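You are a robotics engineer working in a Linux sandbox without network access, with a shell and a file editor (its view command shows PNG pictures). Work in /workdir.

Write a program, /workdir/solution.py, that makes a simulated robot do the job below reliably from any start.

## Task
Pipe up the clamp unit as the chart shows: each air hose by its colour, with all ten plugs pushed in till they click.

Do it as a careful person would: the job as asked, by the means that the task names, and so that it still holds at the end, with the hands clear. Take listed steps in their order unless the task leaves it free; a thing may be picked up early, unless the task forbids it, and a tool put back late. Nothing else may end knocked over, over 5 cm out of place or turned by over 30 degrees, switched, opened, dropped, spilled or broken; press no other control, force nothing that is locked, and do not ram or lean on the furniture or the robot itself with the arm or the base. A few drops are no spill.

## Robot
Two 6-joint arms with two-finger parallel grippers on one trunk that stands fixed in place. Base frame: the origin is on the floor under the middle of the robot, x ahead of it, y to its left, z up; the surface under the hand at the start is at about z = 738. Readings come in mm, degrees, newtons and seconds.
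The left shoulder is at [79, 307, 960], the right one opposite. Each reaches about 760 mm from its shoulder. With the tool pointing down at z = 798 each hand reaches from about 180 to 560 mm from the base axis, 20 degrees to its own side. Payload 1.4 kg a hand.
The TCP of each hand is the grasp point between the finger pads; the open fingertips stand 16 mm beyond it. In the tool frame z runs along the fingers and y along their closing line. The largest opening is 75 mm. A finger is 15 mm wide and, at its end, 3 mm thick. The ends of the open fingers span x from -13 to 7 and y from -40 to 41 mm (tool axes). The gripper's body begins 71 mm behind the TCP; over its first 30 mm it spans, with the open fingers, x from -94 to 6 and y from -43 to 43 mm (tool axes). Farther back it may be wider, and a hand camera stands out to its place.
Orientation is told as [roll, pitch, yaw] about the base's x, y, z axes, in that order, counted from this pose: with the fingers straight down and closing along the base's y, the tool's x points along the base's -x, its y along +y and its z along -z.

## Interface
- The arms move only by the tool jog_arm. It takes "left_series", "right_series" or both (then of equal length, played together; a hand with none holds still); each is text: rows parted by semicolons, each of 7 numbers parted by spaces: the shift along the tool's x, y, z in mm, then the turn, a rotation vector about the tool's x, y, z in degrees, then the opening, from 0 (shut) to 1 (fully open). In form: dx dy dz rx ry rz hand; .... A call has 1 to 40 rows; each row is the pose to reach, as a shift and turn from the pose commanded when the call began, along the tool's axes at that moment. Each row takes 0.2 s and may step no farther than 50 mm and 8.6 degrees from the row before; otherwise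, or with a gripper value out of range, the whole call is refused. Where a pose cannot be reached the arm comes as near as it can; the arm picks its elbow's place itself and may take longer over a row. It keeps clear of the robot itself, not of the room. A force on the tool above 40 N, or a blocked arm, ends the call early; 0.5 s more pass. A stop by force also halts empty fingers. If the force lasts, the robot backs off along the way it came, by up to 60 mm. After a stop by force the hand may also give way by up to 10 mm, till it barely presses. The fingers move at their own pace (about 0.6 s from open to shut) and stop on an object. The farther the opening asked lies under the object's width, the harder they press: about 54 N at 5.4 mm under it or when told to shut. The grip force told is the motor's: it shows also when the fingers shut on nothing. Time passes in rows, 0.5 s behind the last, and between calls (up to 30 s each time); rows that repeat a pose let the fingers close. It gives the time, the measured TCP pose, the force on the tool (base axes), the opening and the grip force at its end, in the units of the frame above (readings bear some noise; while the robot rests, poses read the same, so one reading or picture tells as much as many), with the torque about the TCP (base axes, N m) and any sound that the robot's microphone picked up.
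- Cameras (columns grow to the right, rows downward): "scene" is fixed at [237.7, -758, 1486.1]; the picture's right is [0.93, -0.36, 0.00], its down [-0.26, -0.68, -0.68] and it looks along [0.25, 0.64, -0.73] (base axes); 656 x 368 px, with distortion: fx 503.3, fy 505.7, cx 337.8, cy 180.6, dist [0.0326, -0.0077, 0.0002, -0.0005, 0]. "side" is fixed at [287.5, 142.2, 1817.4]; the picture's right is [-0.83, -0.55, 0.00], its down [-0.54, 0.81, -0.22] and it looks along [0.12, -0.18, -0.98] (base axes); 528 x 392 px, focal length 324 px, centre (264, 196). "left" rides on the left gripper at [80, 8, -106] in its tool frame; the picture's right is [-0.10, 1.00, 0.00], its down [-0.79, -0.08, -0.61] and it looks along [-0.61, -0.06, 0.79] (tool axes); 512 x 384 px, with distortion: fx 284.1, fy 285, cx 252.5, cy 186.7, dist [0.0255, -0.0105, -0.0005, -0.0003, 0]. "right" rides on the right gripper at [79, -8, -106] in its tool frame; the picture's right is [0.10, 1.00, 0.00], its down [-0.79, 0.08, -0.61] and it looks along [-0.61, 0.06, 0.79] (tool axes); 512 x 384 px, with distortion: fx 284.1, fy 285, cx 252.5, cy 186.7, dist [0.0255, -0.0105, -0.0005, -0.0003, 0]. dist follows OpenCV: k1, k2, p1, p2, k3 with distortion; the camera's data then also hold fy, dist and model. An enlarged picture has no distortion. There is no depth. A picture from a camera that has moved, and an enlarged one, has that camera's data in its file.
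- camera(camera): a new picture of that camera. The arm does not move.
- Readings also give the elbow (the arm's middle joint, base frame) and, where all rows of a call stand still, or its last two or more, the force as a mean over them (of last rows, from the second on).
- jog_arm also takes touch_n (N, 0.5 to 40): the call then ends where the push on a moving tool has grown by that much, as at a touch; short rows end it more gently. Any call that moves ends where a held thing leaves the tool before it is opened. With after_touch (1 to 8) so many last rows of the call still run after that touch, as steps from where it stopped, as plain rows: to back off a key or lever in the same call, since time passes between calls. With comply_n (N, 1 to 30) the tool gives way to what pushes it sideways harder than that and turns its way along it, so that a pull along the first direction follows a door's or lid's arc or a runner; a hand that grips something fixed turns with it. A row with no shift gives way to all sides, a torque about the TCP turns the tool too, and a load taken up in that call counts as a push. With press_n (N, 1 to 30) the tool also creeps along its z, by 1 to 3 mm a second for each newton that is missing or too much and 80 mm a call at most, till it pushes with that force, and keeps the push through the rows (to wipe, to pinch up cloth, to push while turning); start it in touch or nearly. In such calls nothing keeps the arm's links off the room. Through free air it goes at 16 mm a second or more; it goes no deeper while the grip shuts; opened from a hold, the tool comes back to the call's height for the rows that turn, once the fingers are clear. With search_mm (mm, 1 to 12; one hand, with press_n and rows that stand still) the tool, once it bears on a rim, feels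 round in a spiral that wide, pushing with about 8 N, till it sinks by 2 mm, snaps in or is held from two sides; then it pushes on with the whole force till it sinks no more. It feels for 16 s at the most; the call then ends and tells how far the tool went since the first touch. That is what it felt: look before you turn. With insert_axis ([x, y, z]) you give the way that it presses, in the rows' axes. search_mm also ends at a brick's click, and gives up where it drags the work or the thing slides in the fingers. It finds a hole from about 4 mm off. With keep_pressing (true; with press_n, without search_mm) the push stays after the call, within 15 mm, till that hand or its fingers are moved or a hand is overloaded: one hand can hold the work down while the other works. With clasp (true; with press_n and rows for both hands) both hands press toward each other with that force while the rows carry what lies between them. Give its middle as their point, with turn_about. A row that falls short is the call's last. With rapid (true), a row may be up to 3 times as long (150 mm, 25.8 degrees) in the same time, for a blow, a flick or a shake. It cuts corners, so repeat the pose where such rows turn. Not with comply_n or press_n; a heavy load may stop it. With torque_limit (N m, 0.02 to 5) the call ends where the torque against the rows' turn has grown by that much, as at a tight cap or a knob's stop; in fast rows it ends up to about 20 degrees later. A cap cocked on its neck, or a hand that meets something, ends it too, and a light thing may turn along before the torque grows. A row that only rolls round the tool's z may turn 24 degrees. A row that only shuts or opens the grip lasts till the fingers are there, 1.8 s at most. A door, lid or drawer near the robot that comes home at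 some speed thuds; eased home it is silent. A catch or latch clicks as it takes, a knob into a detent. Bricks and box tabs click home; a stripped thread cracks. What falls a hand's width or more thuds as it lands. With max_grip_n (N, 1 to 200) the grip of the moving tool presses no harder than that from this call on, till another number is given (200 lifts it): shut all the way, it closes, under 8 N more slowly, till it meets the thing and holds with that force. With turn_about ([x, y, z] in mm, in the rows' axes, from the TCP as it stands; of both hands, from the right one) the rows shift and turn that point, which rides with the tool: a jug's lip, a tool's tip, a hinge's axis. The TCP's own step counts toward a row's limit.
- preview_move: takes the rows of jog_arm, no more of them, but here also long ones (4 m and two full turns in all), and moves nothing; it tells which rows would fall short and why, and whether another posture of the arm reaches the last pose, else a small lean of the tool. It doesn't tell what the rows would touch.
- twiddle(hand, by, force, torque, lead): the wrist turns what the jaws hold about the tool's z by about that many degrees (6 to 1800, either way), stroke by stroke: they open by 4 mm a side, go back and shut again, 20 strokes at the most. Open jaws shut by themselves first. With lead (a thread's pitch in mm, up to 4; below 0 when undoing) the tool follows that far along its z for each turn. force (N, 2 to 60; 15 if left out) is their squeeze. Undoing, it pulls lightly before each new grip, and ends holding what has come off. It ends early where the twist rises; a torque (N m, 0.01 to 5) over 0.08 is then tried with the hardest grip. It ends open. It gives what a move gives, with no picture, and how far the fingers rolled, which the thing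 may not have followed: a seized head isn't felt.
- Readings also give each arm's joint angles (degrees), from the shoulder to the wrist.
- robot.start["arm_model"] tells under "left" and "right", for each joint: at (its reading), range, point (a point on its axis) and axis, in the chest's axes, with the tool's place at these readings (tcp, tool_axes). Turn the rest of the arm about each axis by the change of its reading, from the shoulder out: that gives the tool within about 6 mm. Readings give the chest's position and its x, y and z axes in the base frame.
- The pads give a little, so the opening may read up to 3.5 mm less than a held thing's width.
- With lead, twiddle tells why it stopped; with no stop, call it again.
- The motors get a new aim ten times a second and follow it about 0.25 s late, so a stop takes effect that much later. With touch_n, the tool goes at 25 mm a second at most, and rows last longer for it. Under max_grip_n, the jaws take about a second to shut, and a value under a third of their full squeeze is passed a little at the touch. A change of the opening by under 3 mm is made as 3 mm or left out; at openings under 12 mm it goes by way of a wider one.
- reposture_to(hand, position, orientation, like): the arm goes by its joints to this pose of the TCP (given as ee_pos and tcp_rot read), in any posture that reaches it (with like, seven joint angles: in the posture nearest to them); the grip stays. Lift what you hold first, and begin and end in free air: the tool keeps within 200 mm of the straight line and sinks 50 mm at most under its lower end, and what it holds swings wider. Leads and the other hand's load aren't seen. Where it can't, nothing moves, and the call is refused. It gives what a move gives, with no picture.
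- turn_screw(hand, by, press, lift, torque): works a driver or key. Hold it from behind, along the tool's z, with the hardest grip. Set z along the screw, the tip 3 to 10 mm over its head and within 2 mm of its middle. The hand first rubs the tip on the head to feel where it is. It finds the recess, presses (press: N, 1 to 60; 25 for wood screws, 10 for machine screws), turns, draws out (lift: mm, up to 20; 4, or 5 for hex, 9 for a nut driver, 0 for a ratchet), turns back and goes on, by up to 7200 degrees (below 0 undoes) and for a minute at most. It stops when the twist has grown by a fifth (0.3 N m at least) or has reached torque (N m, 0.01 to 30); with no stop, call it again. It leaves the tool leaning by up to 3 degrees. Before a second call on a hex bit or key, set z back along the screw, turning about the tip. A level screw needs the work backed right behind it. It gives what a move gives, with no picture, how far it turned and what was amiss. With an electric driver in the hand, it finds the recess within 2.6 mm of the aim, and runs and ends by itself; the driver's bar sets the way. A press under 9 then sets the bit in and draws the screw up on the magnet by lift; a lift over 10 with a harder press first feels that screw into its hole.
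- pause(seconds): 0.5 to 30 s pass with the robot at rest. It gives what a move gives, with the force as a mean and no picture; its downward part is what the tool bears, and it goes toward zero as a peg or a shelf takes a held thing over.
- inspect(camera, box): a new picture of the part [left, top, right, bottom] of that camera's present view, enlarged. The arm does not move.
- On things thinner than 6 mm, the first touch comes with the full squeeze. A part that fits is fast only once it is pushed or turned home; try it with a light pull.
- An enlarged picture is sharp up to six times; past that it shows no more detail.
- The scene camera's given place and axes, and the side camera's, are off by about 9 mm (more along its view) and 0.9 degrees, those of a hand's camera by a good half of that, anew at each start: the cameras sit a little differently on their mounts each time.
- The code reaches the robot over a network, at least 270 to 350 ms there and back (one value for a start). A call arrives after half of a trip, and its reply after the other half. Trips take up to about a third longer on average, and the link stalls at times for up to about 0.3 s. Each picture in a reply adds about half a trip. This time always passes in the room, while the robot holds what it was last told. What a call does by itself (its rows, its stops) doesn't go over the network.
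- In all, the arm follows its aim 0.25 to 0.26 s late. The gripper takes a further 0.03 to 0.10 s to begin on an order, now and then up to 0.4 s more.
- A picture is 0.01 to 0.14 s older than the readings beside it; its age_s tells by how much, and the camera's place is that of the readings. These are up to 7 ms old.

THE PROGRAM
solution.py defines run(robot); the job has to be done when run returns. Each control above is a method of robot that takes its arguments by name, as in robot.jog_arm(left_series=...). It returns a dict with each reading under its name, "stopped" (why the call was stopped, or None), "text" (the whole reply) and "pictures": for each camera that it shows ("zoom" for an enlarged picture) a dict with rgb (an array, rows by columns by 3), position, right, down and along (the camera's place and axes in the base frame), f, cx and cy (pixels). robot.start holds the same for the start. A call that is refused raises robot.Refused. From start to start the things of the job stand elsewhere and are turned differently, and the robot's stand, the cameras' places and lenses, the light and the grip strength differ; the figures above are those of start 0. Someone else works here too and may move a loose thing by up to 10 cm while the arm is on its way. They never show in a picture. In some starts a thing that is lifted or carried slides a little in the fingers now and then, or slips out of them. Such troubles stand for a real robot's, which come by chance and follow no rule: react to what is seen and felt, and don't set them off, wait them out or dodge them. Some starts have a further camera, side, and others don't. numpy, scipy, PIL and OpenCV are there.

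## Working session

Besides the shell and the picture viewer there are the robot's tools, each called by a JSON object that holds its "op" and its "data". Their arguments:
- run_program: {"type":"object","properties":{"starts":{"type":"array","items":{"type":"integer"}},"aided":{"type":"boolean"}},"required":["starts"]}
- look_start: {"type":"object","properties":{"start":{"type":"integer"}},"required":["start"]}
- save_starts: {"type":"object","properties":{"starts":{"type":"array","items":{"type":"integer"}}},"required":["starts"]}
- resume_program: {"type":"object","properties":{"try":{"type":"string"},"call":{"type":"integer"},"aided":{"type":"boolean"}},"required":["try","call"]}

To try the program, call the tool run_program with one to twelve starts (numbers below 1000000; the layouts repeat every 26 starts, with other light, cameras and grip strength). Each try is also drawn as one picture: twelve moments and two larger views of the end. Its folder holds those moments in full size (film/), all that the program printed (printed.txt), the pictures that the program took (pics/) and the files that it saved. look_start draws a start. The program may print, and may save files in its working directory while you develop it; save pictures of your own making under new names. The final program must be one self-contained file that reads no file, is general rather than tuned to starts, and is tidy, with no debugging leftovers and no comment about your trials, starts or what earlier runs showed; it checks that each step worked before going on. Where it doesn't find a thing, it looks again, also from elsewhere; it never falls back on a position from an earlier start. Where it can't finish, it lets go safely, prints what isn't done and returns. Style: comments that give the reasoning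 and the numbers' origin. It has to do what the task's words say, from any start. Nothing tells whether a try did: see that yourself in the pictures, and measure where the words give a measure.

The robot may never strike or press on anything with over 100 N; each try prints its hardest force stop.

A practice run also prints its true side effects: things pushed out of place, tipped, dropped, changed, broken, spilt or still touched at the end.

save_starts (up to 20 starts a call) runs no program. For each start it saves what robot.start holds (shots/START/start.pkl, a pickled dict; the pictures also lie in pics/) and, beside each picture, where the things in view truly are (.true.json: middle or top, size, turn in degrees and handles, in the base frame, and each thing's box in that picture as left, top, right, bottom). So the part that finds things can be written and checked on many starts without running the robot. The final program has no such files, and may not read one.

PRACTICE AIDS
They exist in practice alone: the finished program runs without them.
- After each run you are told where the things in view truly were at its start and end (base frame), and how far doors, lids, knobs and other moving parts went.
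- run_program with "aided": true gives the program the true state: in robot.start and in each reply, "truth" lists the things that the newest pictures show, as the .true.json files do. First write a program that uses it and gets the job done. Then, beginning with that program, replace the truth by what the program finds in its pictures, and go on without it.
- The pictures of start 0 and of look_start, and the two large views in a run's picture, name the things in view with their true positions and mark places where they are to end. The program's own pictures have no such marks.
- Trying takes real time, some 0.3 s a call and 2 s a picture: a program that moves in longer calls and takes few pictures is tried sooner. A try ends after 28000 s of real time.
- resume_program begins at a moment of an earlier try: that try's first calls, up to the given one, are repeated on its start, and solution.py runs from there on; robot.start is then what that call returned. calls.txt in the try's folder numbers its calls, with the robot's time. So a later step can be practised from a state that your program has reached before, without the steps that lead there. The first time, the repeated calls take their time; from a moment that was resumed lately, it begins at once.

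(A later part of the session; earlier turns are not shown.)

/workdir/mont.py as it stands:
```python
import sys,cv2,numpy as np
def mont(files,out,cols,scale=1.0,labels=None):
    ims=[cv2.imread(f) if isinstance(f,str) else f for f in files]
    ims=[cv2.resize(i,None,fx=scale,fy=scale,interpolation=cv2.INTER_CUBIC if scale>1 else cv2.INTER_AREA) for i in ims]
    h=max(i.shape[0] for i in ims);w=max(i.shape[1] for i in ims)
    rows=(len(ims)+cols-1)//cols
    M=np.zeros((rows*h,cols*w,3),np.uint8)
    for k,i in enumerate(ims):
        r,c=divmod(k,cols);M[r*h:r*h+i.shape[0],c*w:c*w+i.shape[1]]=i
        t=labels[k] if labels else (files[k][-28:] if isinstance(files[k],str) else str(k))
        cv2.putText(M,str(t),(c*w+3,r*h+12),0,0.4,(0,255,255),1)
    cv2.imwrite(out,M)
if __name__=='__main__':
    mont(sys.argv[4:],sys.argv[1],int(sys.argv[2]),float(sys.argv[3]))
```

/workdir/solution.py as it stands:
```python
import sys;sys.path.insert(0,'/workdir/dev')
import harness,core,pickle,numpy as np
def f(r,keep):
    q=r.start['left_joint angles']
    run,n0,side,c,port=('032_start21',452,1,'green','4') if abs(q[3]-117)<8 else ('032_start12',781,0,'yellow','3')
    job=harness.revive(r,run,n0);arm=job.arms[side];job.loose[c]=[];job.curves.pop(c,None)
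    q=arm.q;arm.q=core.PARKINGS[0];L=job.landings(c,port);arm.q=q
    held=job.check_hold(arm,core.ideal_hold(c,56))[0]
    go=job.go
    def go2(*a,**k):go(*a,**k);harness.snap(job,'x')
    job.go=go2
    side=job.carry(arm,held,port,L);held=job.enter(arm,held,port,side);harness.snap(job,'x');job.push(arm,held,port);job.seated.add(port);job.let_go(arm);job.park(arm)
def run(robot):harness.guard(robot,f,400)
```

```bash
cd /workdir; cat src/d_plug.py; sed -n 1,80p src/c_view.py
```

```text
# ---------------------------------------------------------------------------
# Plugs in pictures. A plug's frame has its origin in the middle of the hexagon,
# where the fingers take it, z towards the hose and x through one of the corners.
# ---------------------------------------------------------------------------
TIP, COLLAR, BODY, SHOULDER_OF_PLUG, NECK, HOSE_END = -25.0, -12.0, -5.0, 14.0, 16.0, 22.0
CORNER_RADIUS, FLAT_RADIUS, NIPPLE_RADIUS, HOSE_RADIUS, HOSE_LENGTH = 9.0, 7.8, 3.75, 3.0, 280.0
# Hue, its tolerance and the least saturation. The table has brass's hue, but a saturation under 0.5.
PAINTS = {"red": (2, 20, 0.40), "brass": (45, 19, 0.48), "yellow": (46, 17, 0.55),
          "green": (120, 35, 0.28), "blue": (221, 24, 0.22)}


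class Plug:
    def __init__(self, colour, p, R, score=0.0):
        self.colour, self.p, self.R, self.score = colour, p, R, score

    @property
    def axis(self):
        return self.R[:, 2]

    def at(self, z):
        return self.p + np.multiply.outer(z, self.axis)

    def into(self, p, R):
        """The same plug told in the frame with this origin and these axes."""
        return Plug(self.colour, (self.p - p) @ R, R.T @ self.R, self.score)

    def out_of(self, p, R):
        return Plug(self.colour, p + R @ self.p, R @ self.R, self.score)


def frame_round(axis, towards):
    """Axes with the given z, and x as near to the other direction as can be."""
    z = unit(axis)
    y = unit(np.cross(z, towards))
    return np.stack([np.cross(y, z), y, np.broadcast_to(z, y.shape)], -1)


def tint(view, colour):
    """For each pixel, from 0 to 1, how far it has this colour."""
    if colour not in view.tints:
        hue, saturation, value = cv2.split(cv2.cvtColor(blur(view.rgb, 0.6), cv2.COLOR_RGB2HSV))
        chroma = saturation * value
        if colour == "black":                               # mid grey where it mirrors a lamp
            share = np.clip((150 - value) / 65, 0, 1) * np.clip((22 - chroma) / 10, 0, 1)
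        else:
            middle, tolerance, least = PAINTS[colour]
            glare = (value > 235) & (abs(hue - 55) < 8)     # brass then turns pale lemon
            share = (np.clip((tolerance - abs((hue - middle + 180) % 360 - 180)) / 8, 0, 1)
                     * np.clip((chroma / (value + 5) + 0.3 * glare - least) / 0.11, 0, 1))
        view.tints[colour] = cv2.morphologyEx(share.astype(np.float32), cv2.MORPH_CLOSE, disc(1))
    return view.tints[colour]


def colour_match(view, colour, distance):
    """A function that tells, from 0 to 1, how well plugs at p with these axes fit the picture's colours."""
    sigma = max(0.5, 0.6 * view.f / distance)
    own, brass = tint(view, colour), tint(view, "brass")
    layers = blur(np.dstack([own, brass]), sigma)
    # Each patch: heights, offsets across, the radius it lies on, then weights for own colour and brass.
    patches = [((-3.5, 0.5, 4.5, 8.5, 12.5), (-6.8, -3, 3, 6.8), 8.3, (0.40, 0)),
               ((-10.7, -8.5, -6.3), (-6.8, -3, 0, 3, 6.8), 8.3, (0, 0.40)),
               ((18, 22, 26, 30), (-1.5, 1.5), 0, (0.20, 0)),
               ((-3, 2, 7, 12), (-10.5, 10.5), 0, (-0.15, 0)),
               ((19, 23), (-7.5, 7.5), 0, (-0.15, 0)),
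               ((-11, -8.5, -6), (-10.5, 10.5), 0, (0, -0.15)),
               ((-16,), (-7.5, 7.5), 0, (-0.05, -0.10)),
               ((-19, -23), (-2, 2), 0, (-0.05, -0.20))]
    samples = np.array([(z, across, np.sqrt(max(radius ** 2 - across ** 2, 0)), *np.divide(weights, len(zs) * len(ys)))
                        for zs, ys, radius, weights in patches for z in zs for across in ys])

    def match(p, axis):
        points = p[..., None, :] + samples[:, 2::-1] @ np.swapaxes(frame_round(axis, view.p - p), -1, -2)
        pixels = view.project(points)
        return np.einsum("...ij,ij,...i->...", lookup(layers, pixels), samples[:, 3:], view.shows(pixels))

    return match


def rough_fit(view, colour, places, axes, scatter, prior):
    """The best colour match near these guesses, by scattering new ones ever more closely round the best."""
    rng = np.random.default_rng(0)
    match = colour_match(view, colour, norm(places[0] - view.p))
    sight = unit(places[0] - view.p)
    places, axes = places[:, None], axes[:, None]
    for size, kept in ((1, 40), (0.7, 16), (0.5, 8), (0.35, 4), (0.25, 3), (0.15, 2), (0.1, 1), (0.06, 1)):
        noise = rng.normal(size=(len(axes), max(12, 400 // len(axes)), 7)) * size
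        noise[:, 0] = 0
        places = places + scatter * noise[..., :3] + 2 * scatter * noise[..., 3:4] * sight
        axes = unit(axes + 0.25 * noise[..., 4:])
        score = match(places, axes) - 0.03 * np.log1p((prior(places, axes) ** 2).sum(-1))
        rows = np.argsort(-score.max(1))[:kept]
        best = rows, score[rows].argmax(1)
        places, axes = places[best][:, None], axes[best][:, None]
    p, axis = places[0, 0], axes[0, 0]
    return Plug(colour, p, frame_round(axis, view.p - p), match(p, axis))


def hexagon_edges(eye, radius, lengthwise, rings):
    """Points on those edges of a hexagonal prism that the eye sees, each with the edge's direction."""
    angles = np.radians(np.arange(7) * 60)
    corners = radius * np.c_[np.cos(angles), np.sin(angles), np.zeros(7)]
    middles = (corners[:-1] + corners[1:]) / 2
    facing = np.sum(unit(middles) * unit(eye - middles), 1)
    near_end = [z for z in rings[:1] + rings[-1:] if np.sign(z) * unit(eye)[2] > 0.65]
    edges = []
    for k in range(6):
        if max(facing[k], facing[k - 1]) > 0:
            edges += [(corners[k] + z * UP, UP) for z in lengthwise]
        side = corners[k + 1] - corners[k]
        edges += [(corners[k] + share * side + z * UP, unit(side))
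                  for z in (rings if facing[k] > 0.15 else near_end) for share in (0.2, 0.4, 0.6, 0.8)]
    return edges


def round_edges(eye, profile):
    """The same for the two outlines of a turned part, given as heights and radii."""
    out, edges = unit(eye * [1, 1, 0]), []
    for z, radius in profile:
        cosine = min(radius / norm(eye[:2]), 1)
        edges += [(radius * (cosine * out + side * np.sqrt(1 - cosine ** 2) * np.cross(UP, out)) + z * UP, UP)
                  for side in (-1, 1)]
    return edges


def plug_edges(eye):
    lengthwise = np.r_[np.linspace(COLLAR + 1, BODY - 1, 5), np.linspace(BODY + 1.5, SHOULDER_OF_PLUG - 1.5, 7)]
    return (hexagon_edges(eye, CORNER_RADIUS, lengthwise, (COLLAR, BODY, SHOULDER_OF_PLUG))
            + round_edges(eye, [(z, NIPPLE_RADIUS) for z in (-22.3, -21, -19.7, -14.3, -13.2)])
            + round_edges(eye, [(18, 4.53), (19.5, 4.33), (21, 4.13)]))


def find_edges(view, points, directions, reach):
    """The clearest edge across each point, within reach mm: its pixel, its normal and its contrast."""
    pixels = view.project(points)
    along = unit(view.project(points + 0.1 * directions) - pixels)
    normal = along[:, ::-1] * [1, -1]
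    scale = view.f / norm(points[0] - view.p)
    count = int(np.ceil(reach * scale)) + 2
    steps = np.arange(-count - 1, count + 2)
    places = (pixels[:, None, None] + steps[:, None, None] * normal[:, None, None]
              + np.linspace(-0.5, 0.5, 5)[:, None] * scale * along[:, None, None])
    profile = lookup(view.smooth, places).mean(2)
    slope = norm(profile[:, 2:] - profile[:, :-2])
    inner = slope[:, 1:-1]
    peaks = (inner >= slope[:, :-2]) & (inner >= slope[:, 2:])
    k = (peaks * np.sqrt(inner) * np.exp(-(steps[2:-2] / count) ** 2)).argmax(1)
    before, peak, after = (slope[np.arange(len(k)), k + i] for i in range(3))
    offset = steps[2:-2][k] + np.clip(vertex(before, peak, after), -1, 1)
    contrast = peak * peaks.any(1) * view.shows(pixels, count)
    return pixels + offset[:, None] * normal, normal, contrast


def edge_fit(view, p, R, edges, prior, reaches):
    """Move a model onto the picture's edges. Gives its pose and the share of its edges that were found."""
    probes = np.vstack([np.zeros(6), 0.01 * np.eye(6)])
    probe_turns = turn(probes[:, 3:])
    for reach in reaches:
        points, directions = np.transpose(edges((view.p - p) @ R), (1, 0, 2))
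        pixels, normal, contrast = find_edges(view, p + points @ R.T, directions @ R.T, reach)
        trust = np.clip((contrast - 2) / 8, 0, 1)           # the grain alone makes edges of 2 grey levels
        tolerance = max(0.5, 0.25 * reach * view.f / norm(p - view.p))
        for widen in (3, 1.5, 1, 1):
            ps, Rs = p + probes[:, :3], probe_turns @ R
            misses = np.sum((view.project(ps[:, None] + points @ Rs.transpose(0, 2, 1)) - pixels) * normal, -1)
            weight = np.sqrt(trust) / (1 + (misses[0] / (widen * tolerance)) ** 2)
            residuals = np.c_[misses * weight / (2 * tolerance), prior(ps, Rs[..., 2]), probes / 5]
            step = np.linalg.lstsq((residuals[1:] - residuals[0]).T / 0.01, -residuals[0], rcond=None)[0]
            p, R = p + step[:3], turn(step[3:]) @ R
    return p, R, np.mean(trust / (1 + (misses[0] / tolerance) ** 2))


def fine_fit(view, guesses, prior):
    """Refine rough poses on the hexagon's edges. Colour tells little about the roll, the lean towards the
    camera and the distance, and a glaring facet draws it aside: so these are varied until the edges fit well."""
    rng, colour = np.random.default_rng(0), guesses[0].colour
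    match = colour_match(view, colour, norm(guesses[0].p - view.p))

    def attempt(start, roll=0, aside=0, lean=0, slide=0, nearer=0, reaches=(2, 1.2, 0.7)):
        sight = unit(view.p - start.p)
        across = unit(np.cross(start.axis, sight))
        p, R, found = edge_fit(view, start.at(slide) + nearer * sight + aside * across,
                               turn(lean * across) @ start.R @ turn([0, 0, roll]), plug_edges, prior, reaches)
        # Seen end on, the long edges shrink to points, which fit anywhere.
        odd = 0.01 * np.log1p((prior(p, R[:, 2]) ** 2).sum()) + 0.15 * (R[:, 2] @ sight) ** 20
        # Shadows and fingers pass for black as well, so that a black plug never matches as well as the others.
        return Plug(colour, p, R, 0.6 * found + 0.4 * match(p, R[:, 2]) - odd + 0.06 * (colour == "black"))

    fits = [attempt(guess, roll) for guess in guesses for roll in range(0, 60, 10)]
    if max(fit.score for fit in fits) < 0.7:
        fits += [attempt(guesses[0], roll, aside) for roll in (0, 20, 40) for aside in (-6, -3, 3, 6)]
    for _ in range(4):
        best = max(fits, key=lambda fit: fit.score)
        if best.score > 0.84:
            break
        fits += [attempt(start, *rng.normal(size=5) * [20, 1, 14, 1.5, 5]) for start in 6 * [best] + 3 * guesses[:1]]
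    return attempt(max(fits, key=lambda fit: fit.score), reaches=(0.7, 0.5, 0.4))


def resting(p, axis):
    """Prior of a loose plug: it mostly rests on the table or leans on the chart, and never tip upwards."""
    rise = axis[..., 2]
    flank = FLAT_RADIUS * np.sqrt(np.maximum(1 - rise ** 2, 0))
    lowest = p[..., 2] + np.minimum.reduce([TIP * rise - flank / 3, COLLAR * rise - flank, NECK * rise - flank])
    on_table = lowest / np.where(lowest > 0, 5, 1.5)
    on_chart = 3 + abs((p - [CHART_FOOT, 0, 0]) @ CHART_NORMAL) / 10
    return np.stack([np.minimum(on_table, on_chart), np.minimum(rise, 0) / 0.3], -1)


def all_directions(count):
    """Unit vectors spread evenly from straight up to a little under the level."""
    height = np.linspace(0.99, -0.25, count)
    angle = np.arange(count) * np.pi * (3 - np.sqrt(5))
    return np.c_[np.sqrt(1 - height ** 2) * np.cos(angle), np.sqrt(1 - height ** 2) * np.sin(angle), height]


def spot_plugs(view, colour, count):
    """Rough poses of what looks most like plugs of this colour: brass next to a thick blob of it."""
    def depth_inside(mask):
        return cv2.distanceTransform(mask.astype(np.uint8), cv2.DIST_L2, 5).clip(0, 1e3) * mm

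    pixels = np.dstack(np.indices(view.rgb.shape[:2])[::-1])
    rays = view.ray(pixels)
    distance = (view.p[2] - 12) / np.maximum(-rays[..., 2], 0.05)
    mm = distance / view.f
    blob = depth_inside(tint(view, colour) > 0.5)
    if colour == "yellow":                          # collar and body run together
        merit, offset = np.minimum(blob, 12) / 2 - 2, 0
    else:
        merit, offset = np.minimum(depth_inside(tint(view, "brass") > 0.4), 4) - 1, (COLLAR + BODY) / 2
        merit -= 0.4 * np.maximum(depth_inside(blob < 4.5) - 10, 0) + 0.05 * depth_inside(blob < 6).clip(0, 20) - 0.5
    merit *= np.all(abs((view.p + distance[..., None] * rays)[..., :2] - [250, 0]) < [380, 600], -1)
    for name in PORTS:                              # the ports' nuts are of brass as well
        nut = port_top(name) - 10 * UP
        merit[norm(pixels - view.project(nut)) * norm(nut - view.p) < 13 * view.f] = 0
    axes = all_directions(160)
    raised = np.maximum(0, np.arange(len(axes)) % 7 - 4) * 45.0
    plugs = []
    for _ in range(count):
        peak = np.unravel_index(merit.argmax(), merit.shape)
        if merit[peak] <= 0:
            break
        merit[norm(pixels - pixels[peak]) * mm[peak] < 14] = 0
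        places = view.p + np.outer(distance[peak] - raised, rays[peak]) - offset * axes
        plugs.append(rough_fit(view, colour, places, axes, 2.5, resting))
    return sorted(plugs, key=lambda plug: -plug.score)


def refit(view, plug, prior):
    """Find again a plug that should be within a few millimetres of the given pose."""
    rough = rough_fit(view, plug.colour, np.tile(plug.p, (30, 1)), np.tile(plug.axis, (30, 1)), 2.5, prior)
    rough.R = frame_round(rough.axis, plug.R[:, 0])
    return fine_fit(view, [rough, plug], prior)


def port_edges(eye):
    """A port: a bevelled steel sleeve on a brass nut. The origin is the middle of its top."""
    edges = round_edges(eye, [(z, 9.8) for z in np.linspace(-7.3, -1.7, 8)])
    facing = np.arctan2(eye[1], eye[0])
    rims = [(9.0, 0, 0), (9.8, -8.05, 0)] + [(9.0, 0, np.pi)] * int(unit(eye)[2] > 0.03)
    for radius, z, side in rims:
        for angle in facing + side + np.linspace(-1.15, 1.15, 8):
            out = np.array([np.cos(angle), np.sin(angle), 0])
            edges.append((radius * out + z * UP, np.cross(UP, out)))
    return edges + hexagon_edges(eye, 10.8, np.linspace(-12.4, -9.2, 3), ())


def find_port(view, expected):
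    """The middle of a port's top, which calibration puts within some 2 mm of its place, and how well it fits."""
    def prior(p, axis):
        return np.concatenate([(p - expected) / 1.5, axis[..., :2] / 0.01], -1)

    across = unit(np.cross(UP, view.p - expected))
    fits = [edge_fit(view, expected + aside * across + up * UP, np.eye(3), port_edges, prior, (1.5, 0.7))
            for aside, up in zip(*grid((0, -2.5, 2.5), (0, -2.5, 2.5)))]
    p, R, _ = max(fits, key=lambda fit: fit[2] - 0.003 * norm(fit[0] - expected) ** 2)
    return edge_fit(view, p, R, port_edges, prior, (0.5, 0.4))[::2]


# ---------------------------------------------------------------------------
# Pictures, and finding the unit in them.
# ---------------------------------------------------------------------------
class View:
    """An undistorted picture with its camera: place p and axes R (right, down, along)."""

    def __init__(self, rgb, f, centre, p, R):
        self.rgb, self.f, self.centre, self.p, self.R = rgb, f, np.asarray(centre, float), p, R
        self.tints = {}

    def smooth(self):
        return blur(self.rgb, 0.7)

    def moved(self, p, R):
        return View(self.rgb, self.f, self.centre, p, R)

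    def project(self, points):
        local = (points - self.p) @ self.R
        return self.centre + self.f * local[..., :2] / np.maximum(local[..., 2:], 1.0)

    def ray(self, pixel):
        offset = (np.asarray(pixel, float) - self.centre) / self.f
        return unit(offset @ self.R[:, :2].T + self.R[:, 2])

    def shows(self, pixel, margin=0):
        size = np.array(self.rgb.shape[1::-1]) - 1
        return np.all((pixel >= margin) & (pixel <= size - margin), -1)

    def top_view(self, image, centre, half, step):
        """The image as seen from straight above on the level plane through centre."""
        xs, ys = (np.arange(-round(h / step), round(h / step) + 1) * step for h in half)
        points = np.stack(np.broadcast_arrays(xs[:, None], ys, 0.0), -1) + centre
        pixels = self.project(points)
        return lookup(image, pixels), points, self.shows(pixels)


class Camera:
    """Takes enlarged pictures, which come without distortion. As made, it is posed in the base frame."""

    def __init__(self, robot, name):
        picture = robot.start["pictures"].get(name) or robot.camera(camera=name)["pictures"][name]
        self.robot, self.name = robot, name
        self.size = np.array(picture["rgb"].shape[1::-1], float)
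        self.f, self.centre = picture["f"], [picture["cx"], picture["cy"]]
        self.p = np.array(picture["position"], float)
        self.R = turn(turn_vector(np.column_stack([picture["right"], picture["down"], picture["along"]])))

    def photo(self, target=None, span=None):
        """The whole picture, or the part that shows span mm round the target, which may be many points."""
        box = np.r_[0, 0, self.size]
        if target is not None:
            depth = max(np.mean((target - self.p) @ self.R[:, 2]), 50)
            pixels = View(None, self.f, self.centre, self.p, self.R).project(np.atleast_2d(target))
            size = self.size * np.clip(max((np.ptp(pixels, 0) + span * self.f / depth) / self.size), 1 / 6, 1)
            corner = np.clip((pixels.min(0) + pixels.max(0) - size) / 2, 0, self.size - size)
            box = np.r_[corner, corner + size]
        picture = self.robot.inspect(camera=self.name, box=[int(round(b)) for b in box])["pictures"]["zoom"]
        return View(np.ascontiguousarray(picture["rgb"]), picture["f"],
                    [picture["cx"] - 0.5, picture["cy"] - 0.5], self.p, self.R)


def lookup(image, pixels):
    """Bilinear samples of an image at an array of pixel places of any shape."""
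    flat = pixels.reshape(-1, 2).astype(np.float32)
    padded = np.resize(flat, (len(flat) // 256 + 1, 256, 2))    # remap wants a small 2D map
    values = cv2.remap(image, padded, None, cv2.INTER_LINEAR, borderMode=cv2.BORDER_REPLICATE)
    return values.reshape(-1, *image.shape[2:])[:len(flat)].reshape(pixels.shape[:-1] + image.shape[2:])


def blur(image, sigma):
    return cv2.GaussianBlur(image.astype(np.float32), (0, 0), sigma)


def disc(radius):
    size = 2 * max(1, int(round(radius))) + 1
    return cv2.getStructuringElement(cv2.MORPH_ELLIPSE, (size, size))


def find_marks(view, reach):
```

```bash
cd /workdir; cat dev/sol_full.py dev/ed.py dev/tr.sh dev/sum.py dev/films.py dev/t_plan.py
```

```text
import sys;sys.path.insert(0,'/workdir/dev')
import harness,core
def run(robot):harness.guard(robot,lambda r,k:core.run(r),3300)
import re,glob
def path(k):return glob.glob('/workdir/src/%s_*.py'%k)[0]
def sub(k,a,b):
    f=path(k);s=open(f).read();assert s.count(a)==1,(f,a,s.count(a));open(f,'w').write(s.replace(a,b))
def fun(k,name,new):
    f=path(k);L=open(f).read().split('\n')
    I=[i for i,l in enumerate(L) if re.match(r' *(def|class) %s\b'%name,l)];assert len(I)==1,(name,I)
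    i=I[0];ind=len(L[i])-len(L[i].lstrip());j=i+1
    while j<len(L) and (not L[j].strip() or len(L[j])-len(L[j].lstrip())>ind):j+=1
    k=j
    while not L[k-1].strip():k-=1
    L[i:(k if new.strip() else j)]=new.strip('\n').rstrip().split('\n') if new.strip() else []
    open(f,'w').write('\n'.join(L))
#!/bin/bash
# tr.sh RUN start from to [exclude-regex]
awk -v a=$3 -v b=$4 '$1>=a && $1<=b' /workdir/runs/$1_start$2/trace.txt | grep -v "${5:-XXXX}" | sed 's/  */ /g; s/\. / /g; s/\.\]/]/g; s/\[ /[/g' | cut -c1-${W:-170}
import sys,glob,re
for d in sorted(glob.glob('/workdir/runs/'+sys.argv[1]),key=lambda d:int(d.split('start')[1])):
    o=[]
    for l in open(d+'/trace.txt'):
        if "'snap'" in l and '##' not in l:o.append('OK')
        if '##' not in l:continue
        n=l.split()[0];t=l.split('##')[1].strip()
        for a,b in((r'taking the (\w+) hose to port (.*) with the (\w).*',r'| %s \1>\2:\3'%n),(r'drawing the (\w+) hose nearer with the (\w).*',r'| %s rake \1:\2'%n),(r'the \w+ plug |the ',''),(r"!call (\d+) jog_arm \{'stopped': 'stopped in row \d+ \(\w+ hand\): (.{22}).*",r'STOP\1(\2)'),(r"!call (\d+) \w+ \{'heard': '(.*)'\}",r'\2@\1'),('CLAMP ','C'),('FEED ','F')):t=re.sub(a,b,t)
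        o.append(t[:60])
    print(d.split('/')[-1],' '.join(o),'\n')
from util import *
# films.py NNN W start:calls[:tagprefix] ...  calls = a,b,c (first picture at/after each) or a-b (all between)
ims=[];W=int(sys.argv[2])
for a in sys.argv[3:]:
    s,cs,*t=a.split(':');run='%s_start%s'%(sys.argv[1],s);PH,K=load(run)
    I=[i for i,p in enumerate(PH) if p['tag'].startswith(t[0] if t else 'film') and 'file' in p]
    if '-' in cs:lo,hi=map(int,cs.split('-'));J=[i for i in I if lo<=PH[i]['call']<=hi]
    else:J=[next((i for i in I if PH[i]['call']>=int(c)),I[-1]) for c in cs.split(',')]
    ims+=[shown(run,PH,i,W/cv2.imread(PH[i]['file']).shape[1]) for i in J]
h=max(i.shape[0] for i in ims)
sheet([cv2.copyMakeBorder(i,0,h-i.shape[0],0,0,0) for i in ims],min(len(ims),1560//W))
from util import *
# t_plan.py RUN start:call ...   what would be chosen now
ims=[];S=2.2
for a in sys.argv[2:]:
    s,n=a.split(':');run='%s_start%s'%(sys.argv[1],s);PH,K=load(run);i=next(i for i,j in enumerate(K['jobs']) if j['n']>=int(n));job=thaw(K,i);job.shifted=[]
    v=pic(run,[p for p in PH if p['tag'].startswith('survey') and p['call']<=job.n][-1]);ly=[c for c in CHART if len(job.loose[c])==2]
    job.burdens={c:[u for u in ly if u!=c and c in ly and lies_under(v,c,*((*job.loose[e],job.curves[e]) for e in(c,u)))] for c in CHART}
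    im=np.ascontiguousarray(v.top_view(v.rgb,np.array([170,0,5.]),(215,420),S)[0][::-1,::-1,::-1]);U=lambda P:np.round(np.c_[(420-P[:,1])/S,(385-P[:,0])/S]).astype(np.int32)
    done=frozenset(c for c in CHART if set(CHART[c])<=job.seated);t=time.time();cr={c[:3]:round(job.crowding(c,done)) for c in CHART if c not in done};t1=time.time();o=job.choose()
    print(a,cr,'%.1f+%.1fs'%(t1-t,time.time()-t1),end=' ')
    if o:
        g=getattr(o,'grasp',o);print(type(o).__name__,o.colour,o.arm.side,'%.0f/%.0f'%(o.cost,g.cost),g.q.reshape(-1,6)[0].round())
        cv2.circle(im,tuple(U(g.place[None])[0].tolist()),7,(255,0,255))
        if isinstance(o,Shift):cv2.polylines(im,[U(g.hold.out_of(*o.arm.model.tool(o.q)).at(np.array([0,SPAN])))],False,(255,0,255))
        if isinstance(o,Rake):cv2.polylines(im,[U(o.arm.model.tool(o.q)[0])],False,(255,255,0))
    else:print(None)
    ims.append(label(im,a+' '+' '.join('%s/%s'%(u[:3],c[:3]) for c in CHART for u in job.burdens[c])))
sheet(ims,4)
```

```bash
cd /workdir; cp dev/sol_full.py solution.py; cd dev; python3 sum.py '032_*' | cut -c1-2300; cat util.py
```

```text
032_start2 shifting green hose with right arm | 98 green>4:r OK | 154 green>FB:r OK | 205 yellow>3:l thud@216 OK | 290 yellow>FA:r OK STOP338(force on tool passed i) right arm was stopped on its way | 348 black>P:l OK | 398 black>OUT:r OK | 442 red>2:l OK | 510 red>CB:r is not seen where it was | 543 red>CB:r is not seen where it was | 577 red>CB:r is not seen where it was | 611 red>CB:r is not seen where it was | 651 red>CB:r is not seen where it was shifting red hose with left arm is not seen where it was | 719 red>CB:r is not seen where it was | 756 red>CB:r is not seen where it was | 793 red>CB:l is not seen where it was | 824 red>CB:l is not seen where it was | 855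 red>CB:r is not seen where it was | 892 red>CB:r is not seen where it was | 930 red>CB:r is not seen where it was | 966 red>CB:l is not seen where it was shifting red hose with left arm is not seen where it was | 1031 red>CB:r is not seen where it was not done: red into CB, blue into CA, blue into 1 

032_start4 shifting black hose with left arm | 120 black>P:l OK | 181 black>OUT:l OK shifting red hose with left arm | 286 red>2:l OK | 349 red>CB:l OK shifting blue hose with left arm | 456 blue>1:l STOP495(arm was blocked; comma) did not click in port 1 | 514 blue>CA:l OK | 567 rake yellow:r shifting yellow hose with right arm | 627 yellow>3:r OK | 678 yellow>FA:r OK | 731 rake green:r shifting green hose with right arm fingers do not get round green plug shifting green hose with right arm fingers do not get round green plug | 802 rake green:r shifting green hose with right arm | 841 green>4:r OK | 884 green>FB:r OK all ten plugs have clicked in 

032_start7 | 71 black>P:r OK | 126 black>OUT:l OK | 173 yellow>3:r OK | 229 yellow>FA:r fingers do not get round yellow plug | 260 yellow>FA:r OK | 308 green>4:r OK | 363 green>FB:r OK shifting red hose with right arm | 437 red>2:l OK | 485 red>CB:r OK | 527 blue>1:l OK | 570 blue>CA:l OK all ten plugs have clicked in 

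032_start8 | 63 blue>1:l fingers do not get round blue plug | 98 blue>1:r cannot be set in as it is held | 132 blue>1:l did not click in port 1 OK | 241 blue>CA:r OK | 297 red>2:r OK | 358 red>CB:l did not click in port CB did not click in port CB did not click in port CB does not go into port CB | 475 red>CB:r fingers do not get round red plug shifting red hose with left arm | 536 red>CB:r OK | 597 green>FB:r OK | 680 black>P:r OK | 729 black>OUT:l did not click in port OUT did not click in port OUT something keeps from port OUT does not go into port OUT | 927 black>OUT:r fingers do not get round black plug not done: black into OUT, yellow into FA, yellow into 3, gre TIME UP 

032_start12 shifting black hose with left arm | 111 black>P:l OK | 167 black>OUT:l OK shifting yellow hose with left arm | 257 yellow>3:l STOP274(arm was blocked; comma) STOP277(arm was blocked; comma) thud@279 left arm was stopped on its way !call 280 jog_arm {'left hand out of reach, approached as fa left arm was stopped on its way STOP282(arm was blocked; comma) left arm was stopped on its way !call 284 jog_arm {'left hand out of reach, approached as fa left arm was stopped on its way | 303 rake red:r shifting red hose with left arm | 364 red>2:l OK | 410 red>CB:l OK shifting yellow hose with left arm no room for left arm to lift hose shifting blue hose with left arm fingers do not get round blue plug shifting yellow hose with left arm | 568 yellow>3:l !call 586 jog_arm {'left hand out of reach, approached as fa STOP589(arm was blocked; comma) thud@591 left arm was stopped on its way !call 592 jog_arm {'left hand out of reach, approached as fa left arm was stopped on its way shifting yellow hose with left arm no room for left arm to lift hose shifting blue hose with left arm | 664 blue>1:l OK |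 711 blue>CA:l OK | 749 rake yellow:l | 770 yellow>3:l OK | 817 yellow>FA:l cannot be set in as it is held | 847 yellow>FA:l is not seen where it was | 906 yellow>FA:l cannot be set in as it is held | 974 yellow>FA:l fingers do not get round yellow plug | 999 yellow>FA:l cannot be set in as it is held | 1025 yellow>FA:r cannot be taken as it lies | 1036 yellow>FA:l cannot be set in as it is held shifting yellow hose with right arm cannot be taken as it lies | 1079 yellow>FA:l cannot be set in as it is held | 1109 yellow>FA:l TIME UP 

032_start14 | 65 black>P:l fingers do not get round black plug | 98 black>P:l is not seen where it was shifting black hose with left arm | 157 black>P:l OK | 207 black>OUT:l OK shifting red hose with left arm | 293 red>2:l OK | 351 red>CB:l OK shifting blue hose with left arm | 429 blue>1:l OK | 478 blue>CA:l OK shifting yellow hose with left arm | 565 yellow>3:l OK | 631 yellow>FA:r OK | 677 rake green:r | 691 rake green:r | 704 rake green:l shifting green hose with left arm fingers do not get round green plug shifting green hose with left arm | 772 green>4:l OK | 814 green>FB:r OK all ten plugs have clicked in 

032_start17 shifting black hose with right arm | 99 black>P:r OK | 153 black>OUT:r OK shifting red hose with right arm fingers do not get round red plug | 232 rake yellow:l shifting blue hose with right arm | 314 rake yellow:l | 343 red>2:r OK | 407 red>CB:l OK | 467 blue>1:r cannot be taken as it lies | 502 blue>1:r OK | 559 blue>CA:l OK | 608 rake yellow:r | 624 rake green:r shifting yellow hose with right arm | 673 yellow>3:r OK | 714 yellow>FA:r OK shifting green hose with right arm | 785 green>4:r OK | 824 green>FB:r OK all ten plugs have clicked in 

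032_start20 | 68 black>P:r OK | 141 black>OUT:r OK shifting red hose with right arm no room for right arm to lift hose shifting red hose with right arm | 267 red>2:r OK shifting red hose with left arm | 367 red>CB:l OK shifting yellow hose with left arm | 452 yellow>3:l OK | 506 yellow>FA:r OK shifting blue hose with left arm fingers do not get round blue plug | 594 rake green:r | 614 green>4:r OK | 669 green>FB:r OK shifting blue hose with left arm | 739 blue>1:l OK | 789 blue>CA:l OK all ten plugs have clicked in 

032_start21 | 72 black>P:r OK | 127 black>OUT:l OK | 177 yellow>3:r OK | 226 yellow>FA:r OK | 271 red>2:r OK | 318 red>CB:l OK | 358 blue>1:l OK | 401 blue>CA:l OK | 439 green>4:r OK | 482 green>FB:r fingers do not get round green plug shifting green hose with right arm is not seen where it was | 513 green>FB:r is not seen where it was STOP522(force on tool passed i) right arm was stopped on its way STOP524(force on tool passed i) right arm was stopped on its way STOP526(force on tool passed i) right arm was stopped on its way STOP528(force on tool passed i) right arm was stopped on its way STOP530(force on tool passed i) right arm was stopped on its way STOP532(force on tool passed i) right arm was stopped on its way STOP534(force on tool passed i) right arm was stopped on its way STOP536(force on tool passed i) right arm was stopped on its way STOP538(force on tool passed i) right arm was stopped on its way STOP540(force on tool passed i) right arm was stopped on its way STOP542(force on tool passed i) right arm was stopped on its way STOP544(force on tool passed i) right arm was stopped on its way STOP546(force on tool passed i) right arm was stopped on its way STOP548(force on tool passed i) right arm was stopped on its way not done: green into FB 

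032_start24 shifting yellow hose with left arm | 135 black>P:l OK | 204 black>OUT:l OK shifting red hose with right arm | 287 red>2:r OK | 350 red>CB:l OK shifting yellow hose with left arm | 439 yellow>3:l OK | 489 yellow>FA:r OK | 532 blue>1:l OK | 582 blue>CA:l OK shifting green hose with right arm | 649 green>4:r OK | 688 green>FB:r OK all ten plugs have clicked in 

032_start102 | 92 green>4:r OK | 155 green>FB:r something keeps from port FB something keeps from port FB OK | 259 yellow>3:r OK shifting black hose with right arm | 374 blue>1:r cannot be set in as it is held | 424 blue>1:r OK | 501 blue>CA:r OK | 561 red>2:r cannot be set in as it is held | 600 yellow>FA:r cannot be taken as it lies | 613 yellow>FA:r cannot be taken as it lies | 626 yellow>FA:r cannot be taken as it lies | 639 yellow>FA:r cannot be taken as it lies | 652 yellow>FA:r cannot be taken as it lies shifting yellow hose with right arm fingers do not get round yellow plug | 703 yellow>FA:r fingers do not hold yellow plug: they are 0.0 mm apart | 735 yellow>FA:r fingers do not hold yellow plug: they are 0.0 mm apart | 766 red>2:r OK shifting red hose with right arm is not seen where it was | 844 red>CB:r cannot be set in as it is held | 873 red>CB:r cannot be set in as it is held | 898 red>CB:r cannot be set in as it is held | 929 red>CB:r cannot be set in as it is held | 954 red>CB:r cannot be set in as it is held | 976 red>CB:r cannot be set in as it is held | 1009 red>CB:r OK shifting yellow hose with right arm fingers do not get round yellow plug shifting yellow hose with right arm fingers do not get round yellow plug shifting yellow hose with right arm fingers do not get round yellow plug shifting yellow hose with right arm is not seen where it was shifting yellow hose with right arm cannot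 be taken as it lies shifting yellow hose with right arm cannot be taken as it lies | 1166 black>P:r TIME UP 

032_start119 | 63 red>2:l OK | 115 red>CB:l OK | 160 yellow>3:l OK | 224 yellow>FA:l cannot be taken as it lies shifting yellow hose with left arm fingers do not get round yellow plug | 275 yellow>FA:l cannot be set in as it is held | 302 yellow>FA:l OK | 347 blue>1:l OK | 401 blue>CA:l OK | 440 green>4:l OK | 501 green>FB:l green hose holds hand back | 528 green>FB:l OK shifting black hose with left arm | 611 black>P:l OK | 665 black>OUT:l OK all ten plugs have clicked in 

from core import *
import pickle,sys,json,glob,time
sys.path.insert(0,'/workdir')
from mont import mont
np.set_printoptions(precision=1,suppress=True,linewidth=200)
def asview(c):
    K=np.array([[c['f'],0,c['cx']-.5],[0,c.get('fy',c['f']),c['cy']-.5],[0,0,1]]);K2=K.copy();K2[1,1]=c['f']
    rgb=cv2.undistort(c['rgb'],K,np.array(c['dist'],float),None,K2) if 'dist' in c else c['rgb']
    return View(rgb,c['f'],K[:2,2],np.array(c['position'],float),np.c_[c['right'],c['down'],c['along']])
def bgr(v):return v.rgb[:,:,::-1].copy()
def line(im,v,a,b,col=(0,255,255),s=1):
    P=np.linspace(a,b,20);P=P[((P-v.p)@v.R[:,2])>30]
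    if len(P)>1:cv2.polylines(im,[np.round(((v.project(P)+.5)*s-.5)*8).astype(np.int32)],False,col,1,cv2.LINE_AA,3)
def box(im,v,lo,hi,col=(0,255,255),s=1):
    C=np.array(list(itertools.product(*zip(lo,hi))),float)
    for a,b in itertools.combinations(C,2):
        if (a!=b).sum()==1:line(im,v,a,b,col,s)
def load(run):
    PH,K=pickle.load(open(glob.glob(f'/workdir/runs/{run}/log.pkl')[0],'rb'))
    F=sorted(glob.glob(f'/workdir/runs/{run}/pics/*_zoom.png'),key=lambda f:int(f.split('/')[-1].split('_')[0]))
    for p,f in zip(PH,F):p['file']=f
    return PH,K
def runs(pat):return [p.split('/')[-1] for p in sorted(glob.glob('/workdir/runs/'+pat))]
def reposed(ph,keep):return ph['view'].moved(*keep[ph['side']].camera(ph['q']))
def draw(im,v,p,R,edges=None,col=(255,0,255),s=1):
    P=np.transpose((edges or plug_edges)((v.p-p)@R),(1,0,2))[0]
    for u in v.project(p+P@R.T):cv2.circle(im,tuple(np.round(((u+.5)*s-.5)*8).astype(int).tolist()),8,col,-1,cv2.LINE_AA,3)
def crop(im,v,p,half=32,out=200):
    u=v.project(p);h=half*v.f/norm(p-v.p);k=out/2/h
    return cv2.warpAffine(im,np.array([[k,0,out/2-k*u[0]],[0,k,out/2-k*u[1]]]),(out,out),flags=cv2.INTER_LINEAR)
def label(im,t):
    for i,l in enumerate(t.split('\n')):
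        cv2.putText(im,l,(2,11+12*i),0,.38,(0,0,0),2,cv2.LINE_AA);cv2.putText(im,l,(2,11+12*i),0,.38,(255,255,255),1,cv2.LINE_AA)
    return im
def sheet(ims,cols,f='/workdir/v/a.png'):
    ims=list(ims);ims+=[ims[0]*0]*(-len(ims)%cols)
    cv2.imwrite(f,np.vstack([np.hstack(ims[i:i+cols]) for i in range(0,len(ims),cols)]))
def plot(series,xr,yr,size=(300,220),title=''):
    im=np.full((size[1],size[0],3),255,np.uint8)
    T=lambda x,y:np.round(np.c_[(np.asarray(x)-xr[0])/(xr[1]-xr[0])*size[0],(yr[1]-np.asarray(y))/(yr[1]-yr[0])*size[1]]).astype(np.int32)
    for r,ax in((xr,0),(yr,1)):
        st=10**np.floor(np.log10((r[1]-r[0])/2))
        for g in np.arange(np.ceil(r[0]/st),r[1]/st)*st:cv2.polylines(im,[T(*([[g,g],yr] if ax==0 else [xr,[g,g]]))],False,(120,)*3 if abs(g)<1e-9 else (220,)*3)
    for x,y,c,l in series:
        if l:cv2.polylines(im,[T(x,y)],False,c,1,cv2.LINE_AA)
        else:[cv2.circle(im,tuple(u.tolist()),2,c,-1) for u in T(x,y)]
    cv2.rectangle(im,(0,0),size,(0,0,0));cv2.putText(im,title,(3,12),0,.4,(0,0,0));return im
class Fake:
    leads=LEADS;lead=Arm.lead
    def __init__(s,side,model,q=PARKINGS[0]):s.side=side;s.sign=1 if side=='right' else -1;s.model=model;s.q=q;s.opening=s.width=32
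def thaw(K,i):
    job=Job.__new__(Job);d=K['jobs'][i];job.__dict__.update(d)
    job.arms=[Fake(s,K[s],q) for s,q,w in d['armstate']];job.workers=[a for a,x in zip(job.arms,d['armstate']) if x[2]];return job
def pic(run,ph):
    v=ph['view'];v.tints={};v.rgb=cv2.imread(ph['file'])[:,:,::-1].copy();return v
def shown(run,PH,i,s=1,fits=True):
    ph=PH[i];v=pic(run,ph);im=cv2.resize(bgr(v),None,fx=s,fy=s,interpolation=cv2.INTER_AREA if s<1 else cv2.INTER_CUBIC);t='%s #%d c%d %s'%(run[9:],i,ph['call'],ph['tag'][:22])
    for kind,vp,vR,p,R,sc,c in ph['fits']:
        if fits:draw(im,v.moved(vp,vR),p,R,port_edges if kind=='port' else None,s=s)
        t+='\n%s %.2f'%(c or kind,sc)
    return label(im,t)
import os
if os.path.exists('/workdir/v/a.png'):os.remove('/workdir/v/a.png')
import copy
_K=None
def fakejob(x,y,z,yaw):
    global _K
    if _K is None:_K=load('019_start0')[1]
    job=Job.__new__(Job);job.arms=[Fake(s,copy.copy(_K[s])) for s in('left','right')];job.workers=job.arms
    for a in job.arms:a.model.use(np.r_[np.array([x,y,z-(x-350)*.0175])-a.model.MIDDLE,0,0,yaw,np.zeros(12)])
    job.loose={c:[] for c in CHART};job.seated=set();job.curves={};job.setbacks=[];return job
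```

```bash
cd /workdir/dev; W=150 ./tr.sh 032 102 840 905 "survey\|move go<park" | head -80
```

```text
844 1487 choose cost 17/17 op 38 [-3 -0 11.5] [-30 32 114 15 76 -106] [219 -27 15] {}
844 1487 ## taking the red hose to port CLAMP B with the right arm
846 1500 move go<approach<handle 1 r [-32 26 115 22 77 -108] [208 -49 58] err [-0.3 -6.9 -5.9]
847 1500 look #502 p[218.8 -26.9 14.7] tilt 60 az -28 s0.91 in tool [-33 6.9 -15.9]
848 1504 move approach<handle<step 1 r [-30 29 116 16 76 -106] [211 -37 37] err [-2.5 -0.9 -4.2]
850 1504 look #504 p[218 -25.4 14 ] tilt 60 az -28 s0.87 in tool [-12.1 3.5 -6.8]
851 1508 creep [0 2.4 0 -3.3 -1.5 0 ] err [-0.9 -3.6 -2.2]
852 1508 look #505 p[218.3 -25.5 13.8] tilt 60 az -28 s0.91 in tool [-0.3 4.7 1.4]
853 1512 creep [0 0 0 -0.8 -0.9 0.2] err [-2 -3.8 -0.5]
854 1512 look #506 p[218.5 -25.7 14.4] tilt 60 az -28 s0.90 in tool [-0.4 4.7 1.4]
855 1515 creep [0 0 0 -0.8 -1 0 ] err [-2.2 -3.2 -1.2]
856 1515 look #507 p[218.4 -25.4 14.4] tilt 60 az -28 s0.91 in tool [-0.4 4.7 1.4]
857 1518 creep [0 0 0 -0.7 -1 0 ] err [-2 -3.5 -1.1]
858 1518 look #508 p[218.5 -25.3 14.5] tilt 60 az -28 s0.92 in tool [-0.4 4.7 1.4]
860 1521 hold #509 [-2.3 -0.5 5.3] slant 67.1 y 0.1 s0.61 w16.1
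861 1524 move lift<raise_hose<set_in 1 r [-30 26 113 22 75 -106] [217 -31 71] err [0.2 1 -3.6]
863 1524 hold #511 [-1.3 -0.1 4.8] slant 69.4 y -0.5 s0.76 w16.1
865 1530 move let_go<handle<step 1 r [-33 20 111 31 74 -108] [211 -46 111] err [0.4 -1 -2.2]
865 1530 ## the red plug cannot be set in as it is held
873 1534 choose cost 55/55 op 43 [-3 -0 11.5] [-20 57 69 66 97 -107] [225 -19 15] {}
873 1534 ## taking the red hose to port CLAMP B with the right arm
875 1545 move go<approach<handle 1 r [-21 57 61 73 97 -107] [241 -12 61] err [6.8 -1.1 -4.9]
876 1545 look #519 p[225.6 -19.4 14.6] tilt 60 az -22 s0.91 in tool [-36.2 -2.4 -8.9]
877 1549 move approach<handle<step 1 r [-19 59 63 72 100 -107] [231 -11 39] err [-0.7 2.7 -2.6]
879 1549 look #521 p[225.3 -18.2 14 ] tilt 60 az -22 s0.91 in tool [-13.4 -2.4 -5.5]
880 1553 creep [-0.5 0 3.1 -2.8 0 -0.2] err [-1.1 2.6 -2.7]
881 1553 look #522 p[224.4 -17 13.7] tilt 64 az -22 s0.84 in tool [1.8 -1.5 -0.2]
882 1556 creep [0.3 0 0 0 1.3 0.9] err [-1 1.4 -0.2]
883 1556 look #523 p[224.4 -16.7 14.1] tilt 64 az -23 s0.86 in tool [1.1 -1 -0.8]
885 1559 hold #524 [1.3 -0.1 -0.8] slant 67.6 y -0.6 s0.72 w14.5
886 1562 move lift<raise_hose<set_in 1 r [-19 56 63 76 101 -107] [224 -16 70] err [-1.3 -1.7 -5.9]
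888 1562 hold #526 [1.4 -0.1 -0.8] slant 67.9 y -0.6 s0.74 w14.5
890 1568 move let_go<handle<step 1 r [-19 54 58 84 101 -107] [222 -17 107] err [-1 -0.4 -5 ]
890 1568 ## the red plug cannot be set in as it is held
898 1575 choose cost 92/92 op 38 [-3 2.6 11.6] [-33 31 120 3 68 -105] [226 -22 15] {}
898 1575 ## taking the red hose to port CLAMP B with the right arm
900 1585 move go<approach<handle 1 r [-35 24 124 10 67 -106] [201 -48 50] err [-11 -6.2 -11.6]
901 1585 look #534 p[226.6 -22.1 14.8] tilt 60 az -24 s0.91 in tool [-27.4 13.8 -23.8]
902 1590 move go<approach<handle 3 r [-35 24 123 9 67 -106] [213 -43 59] err [0.6 -0.8 -1.7]
903 1590 look #535 p[226 -19.6 16.1] tilt 60 az -24 s0.92 in tool [-33.5 -1.1 -18.9]
904 1594 move approach<handle<step 1 r [-34 27 126 -2 65 -103] [216 -32 38] err [-2.1 0.7 -2.3]
```

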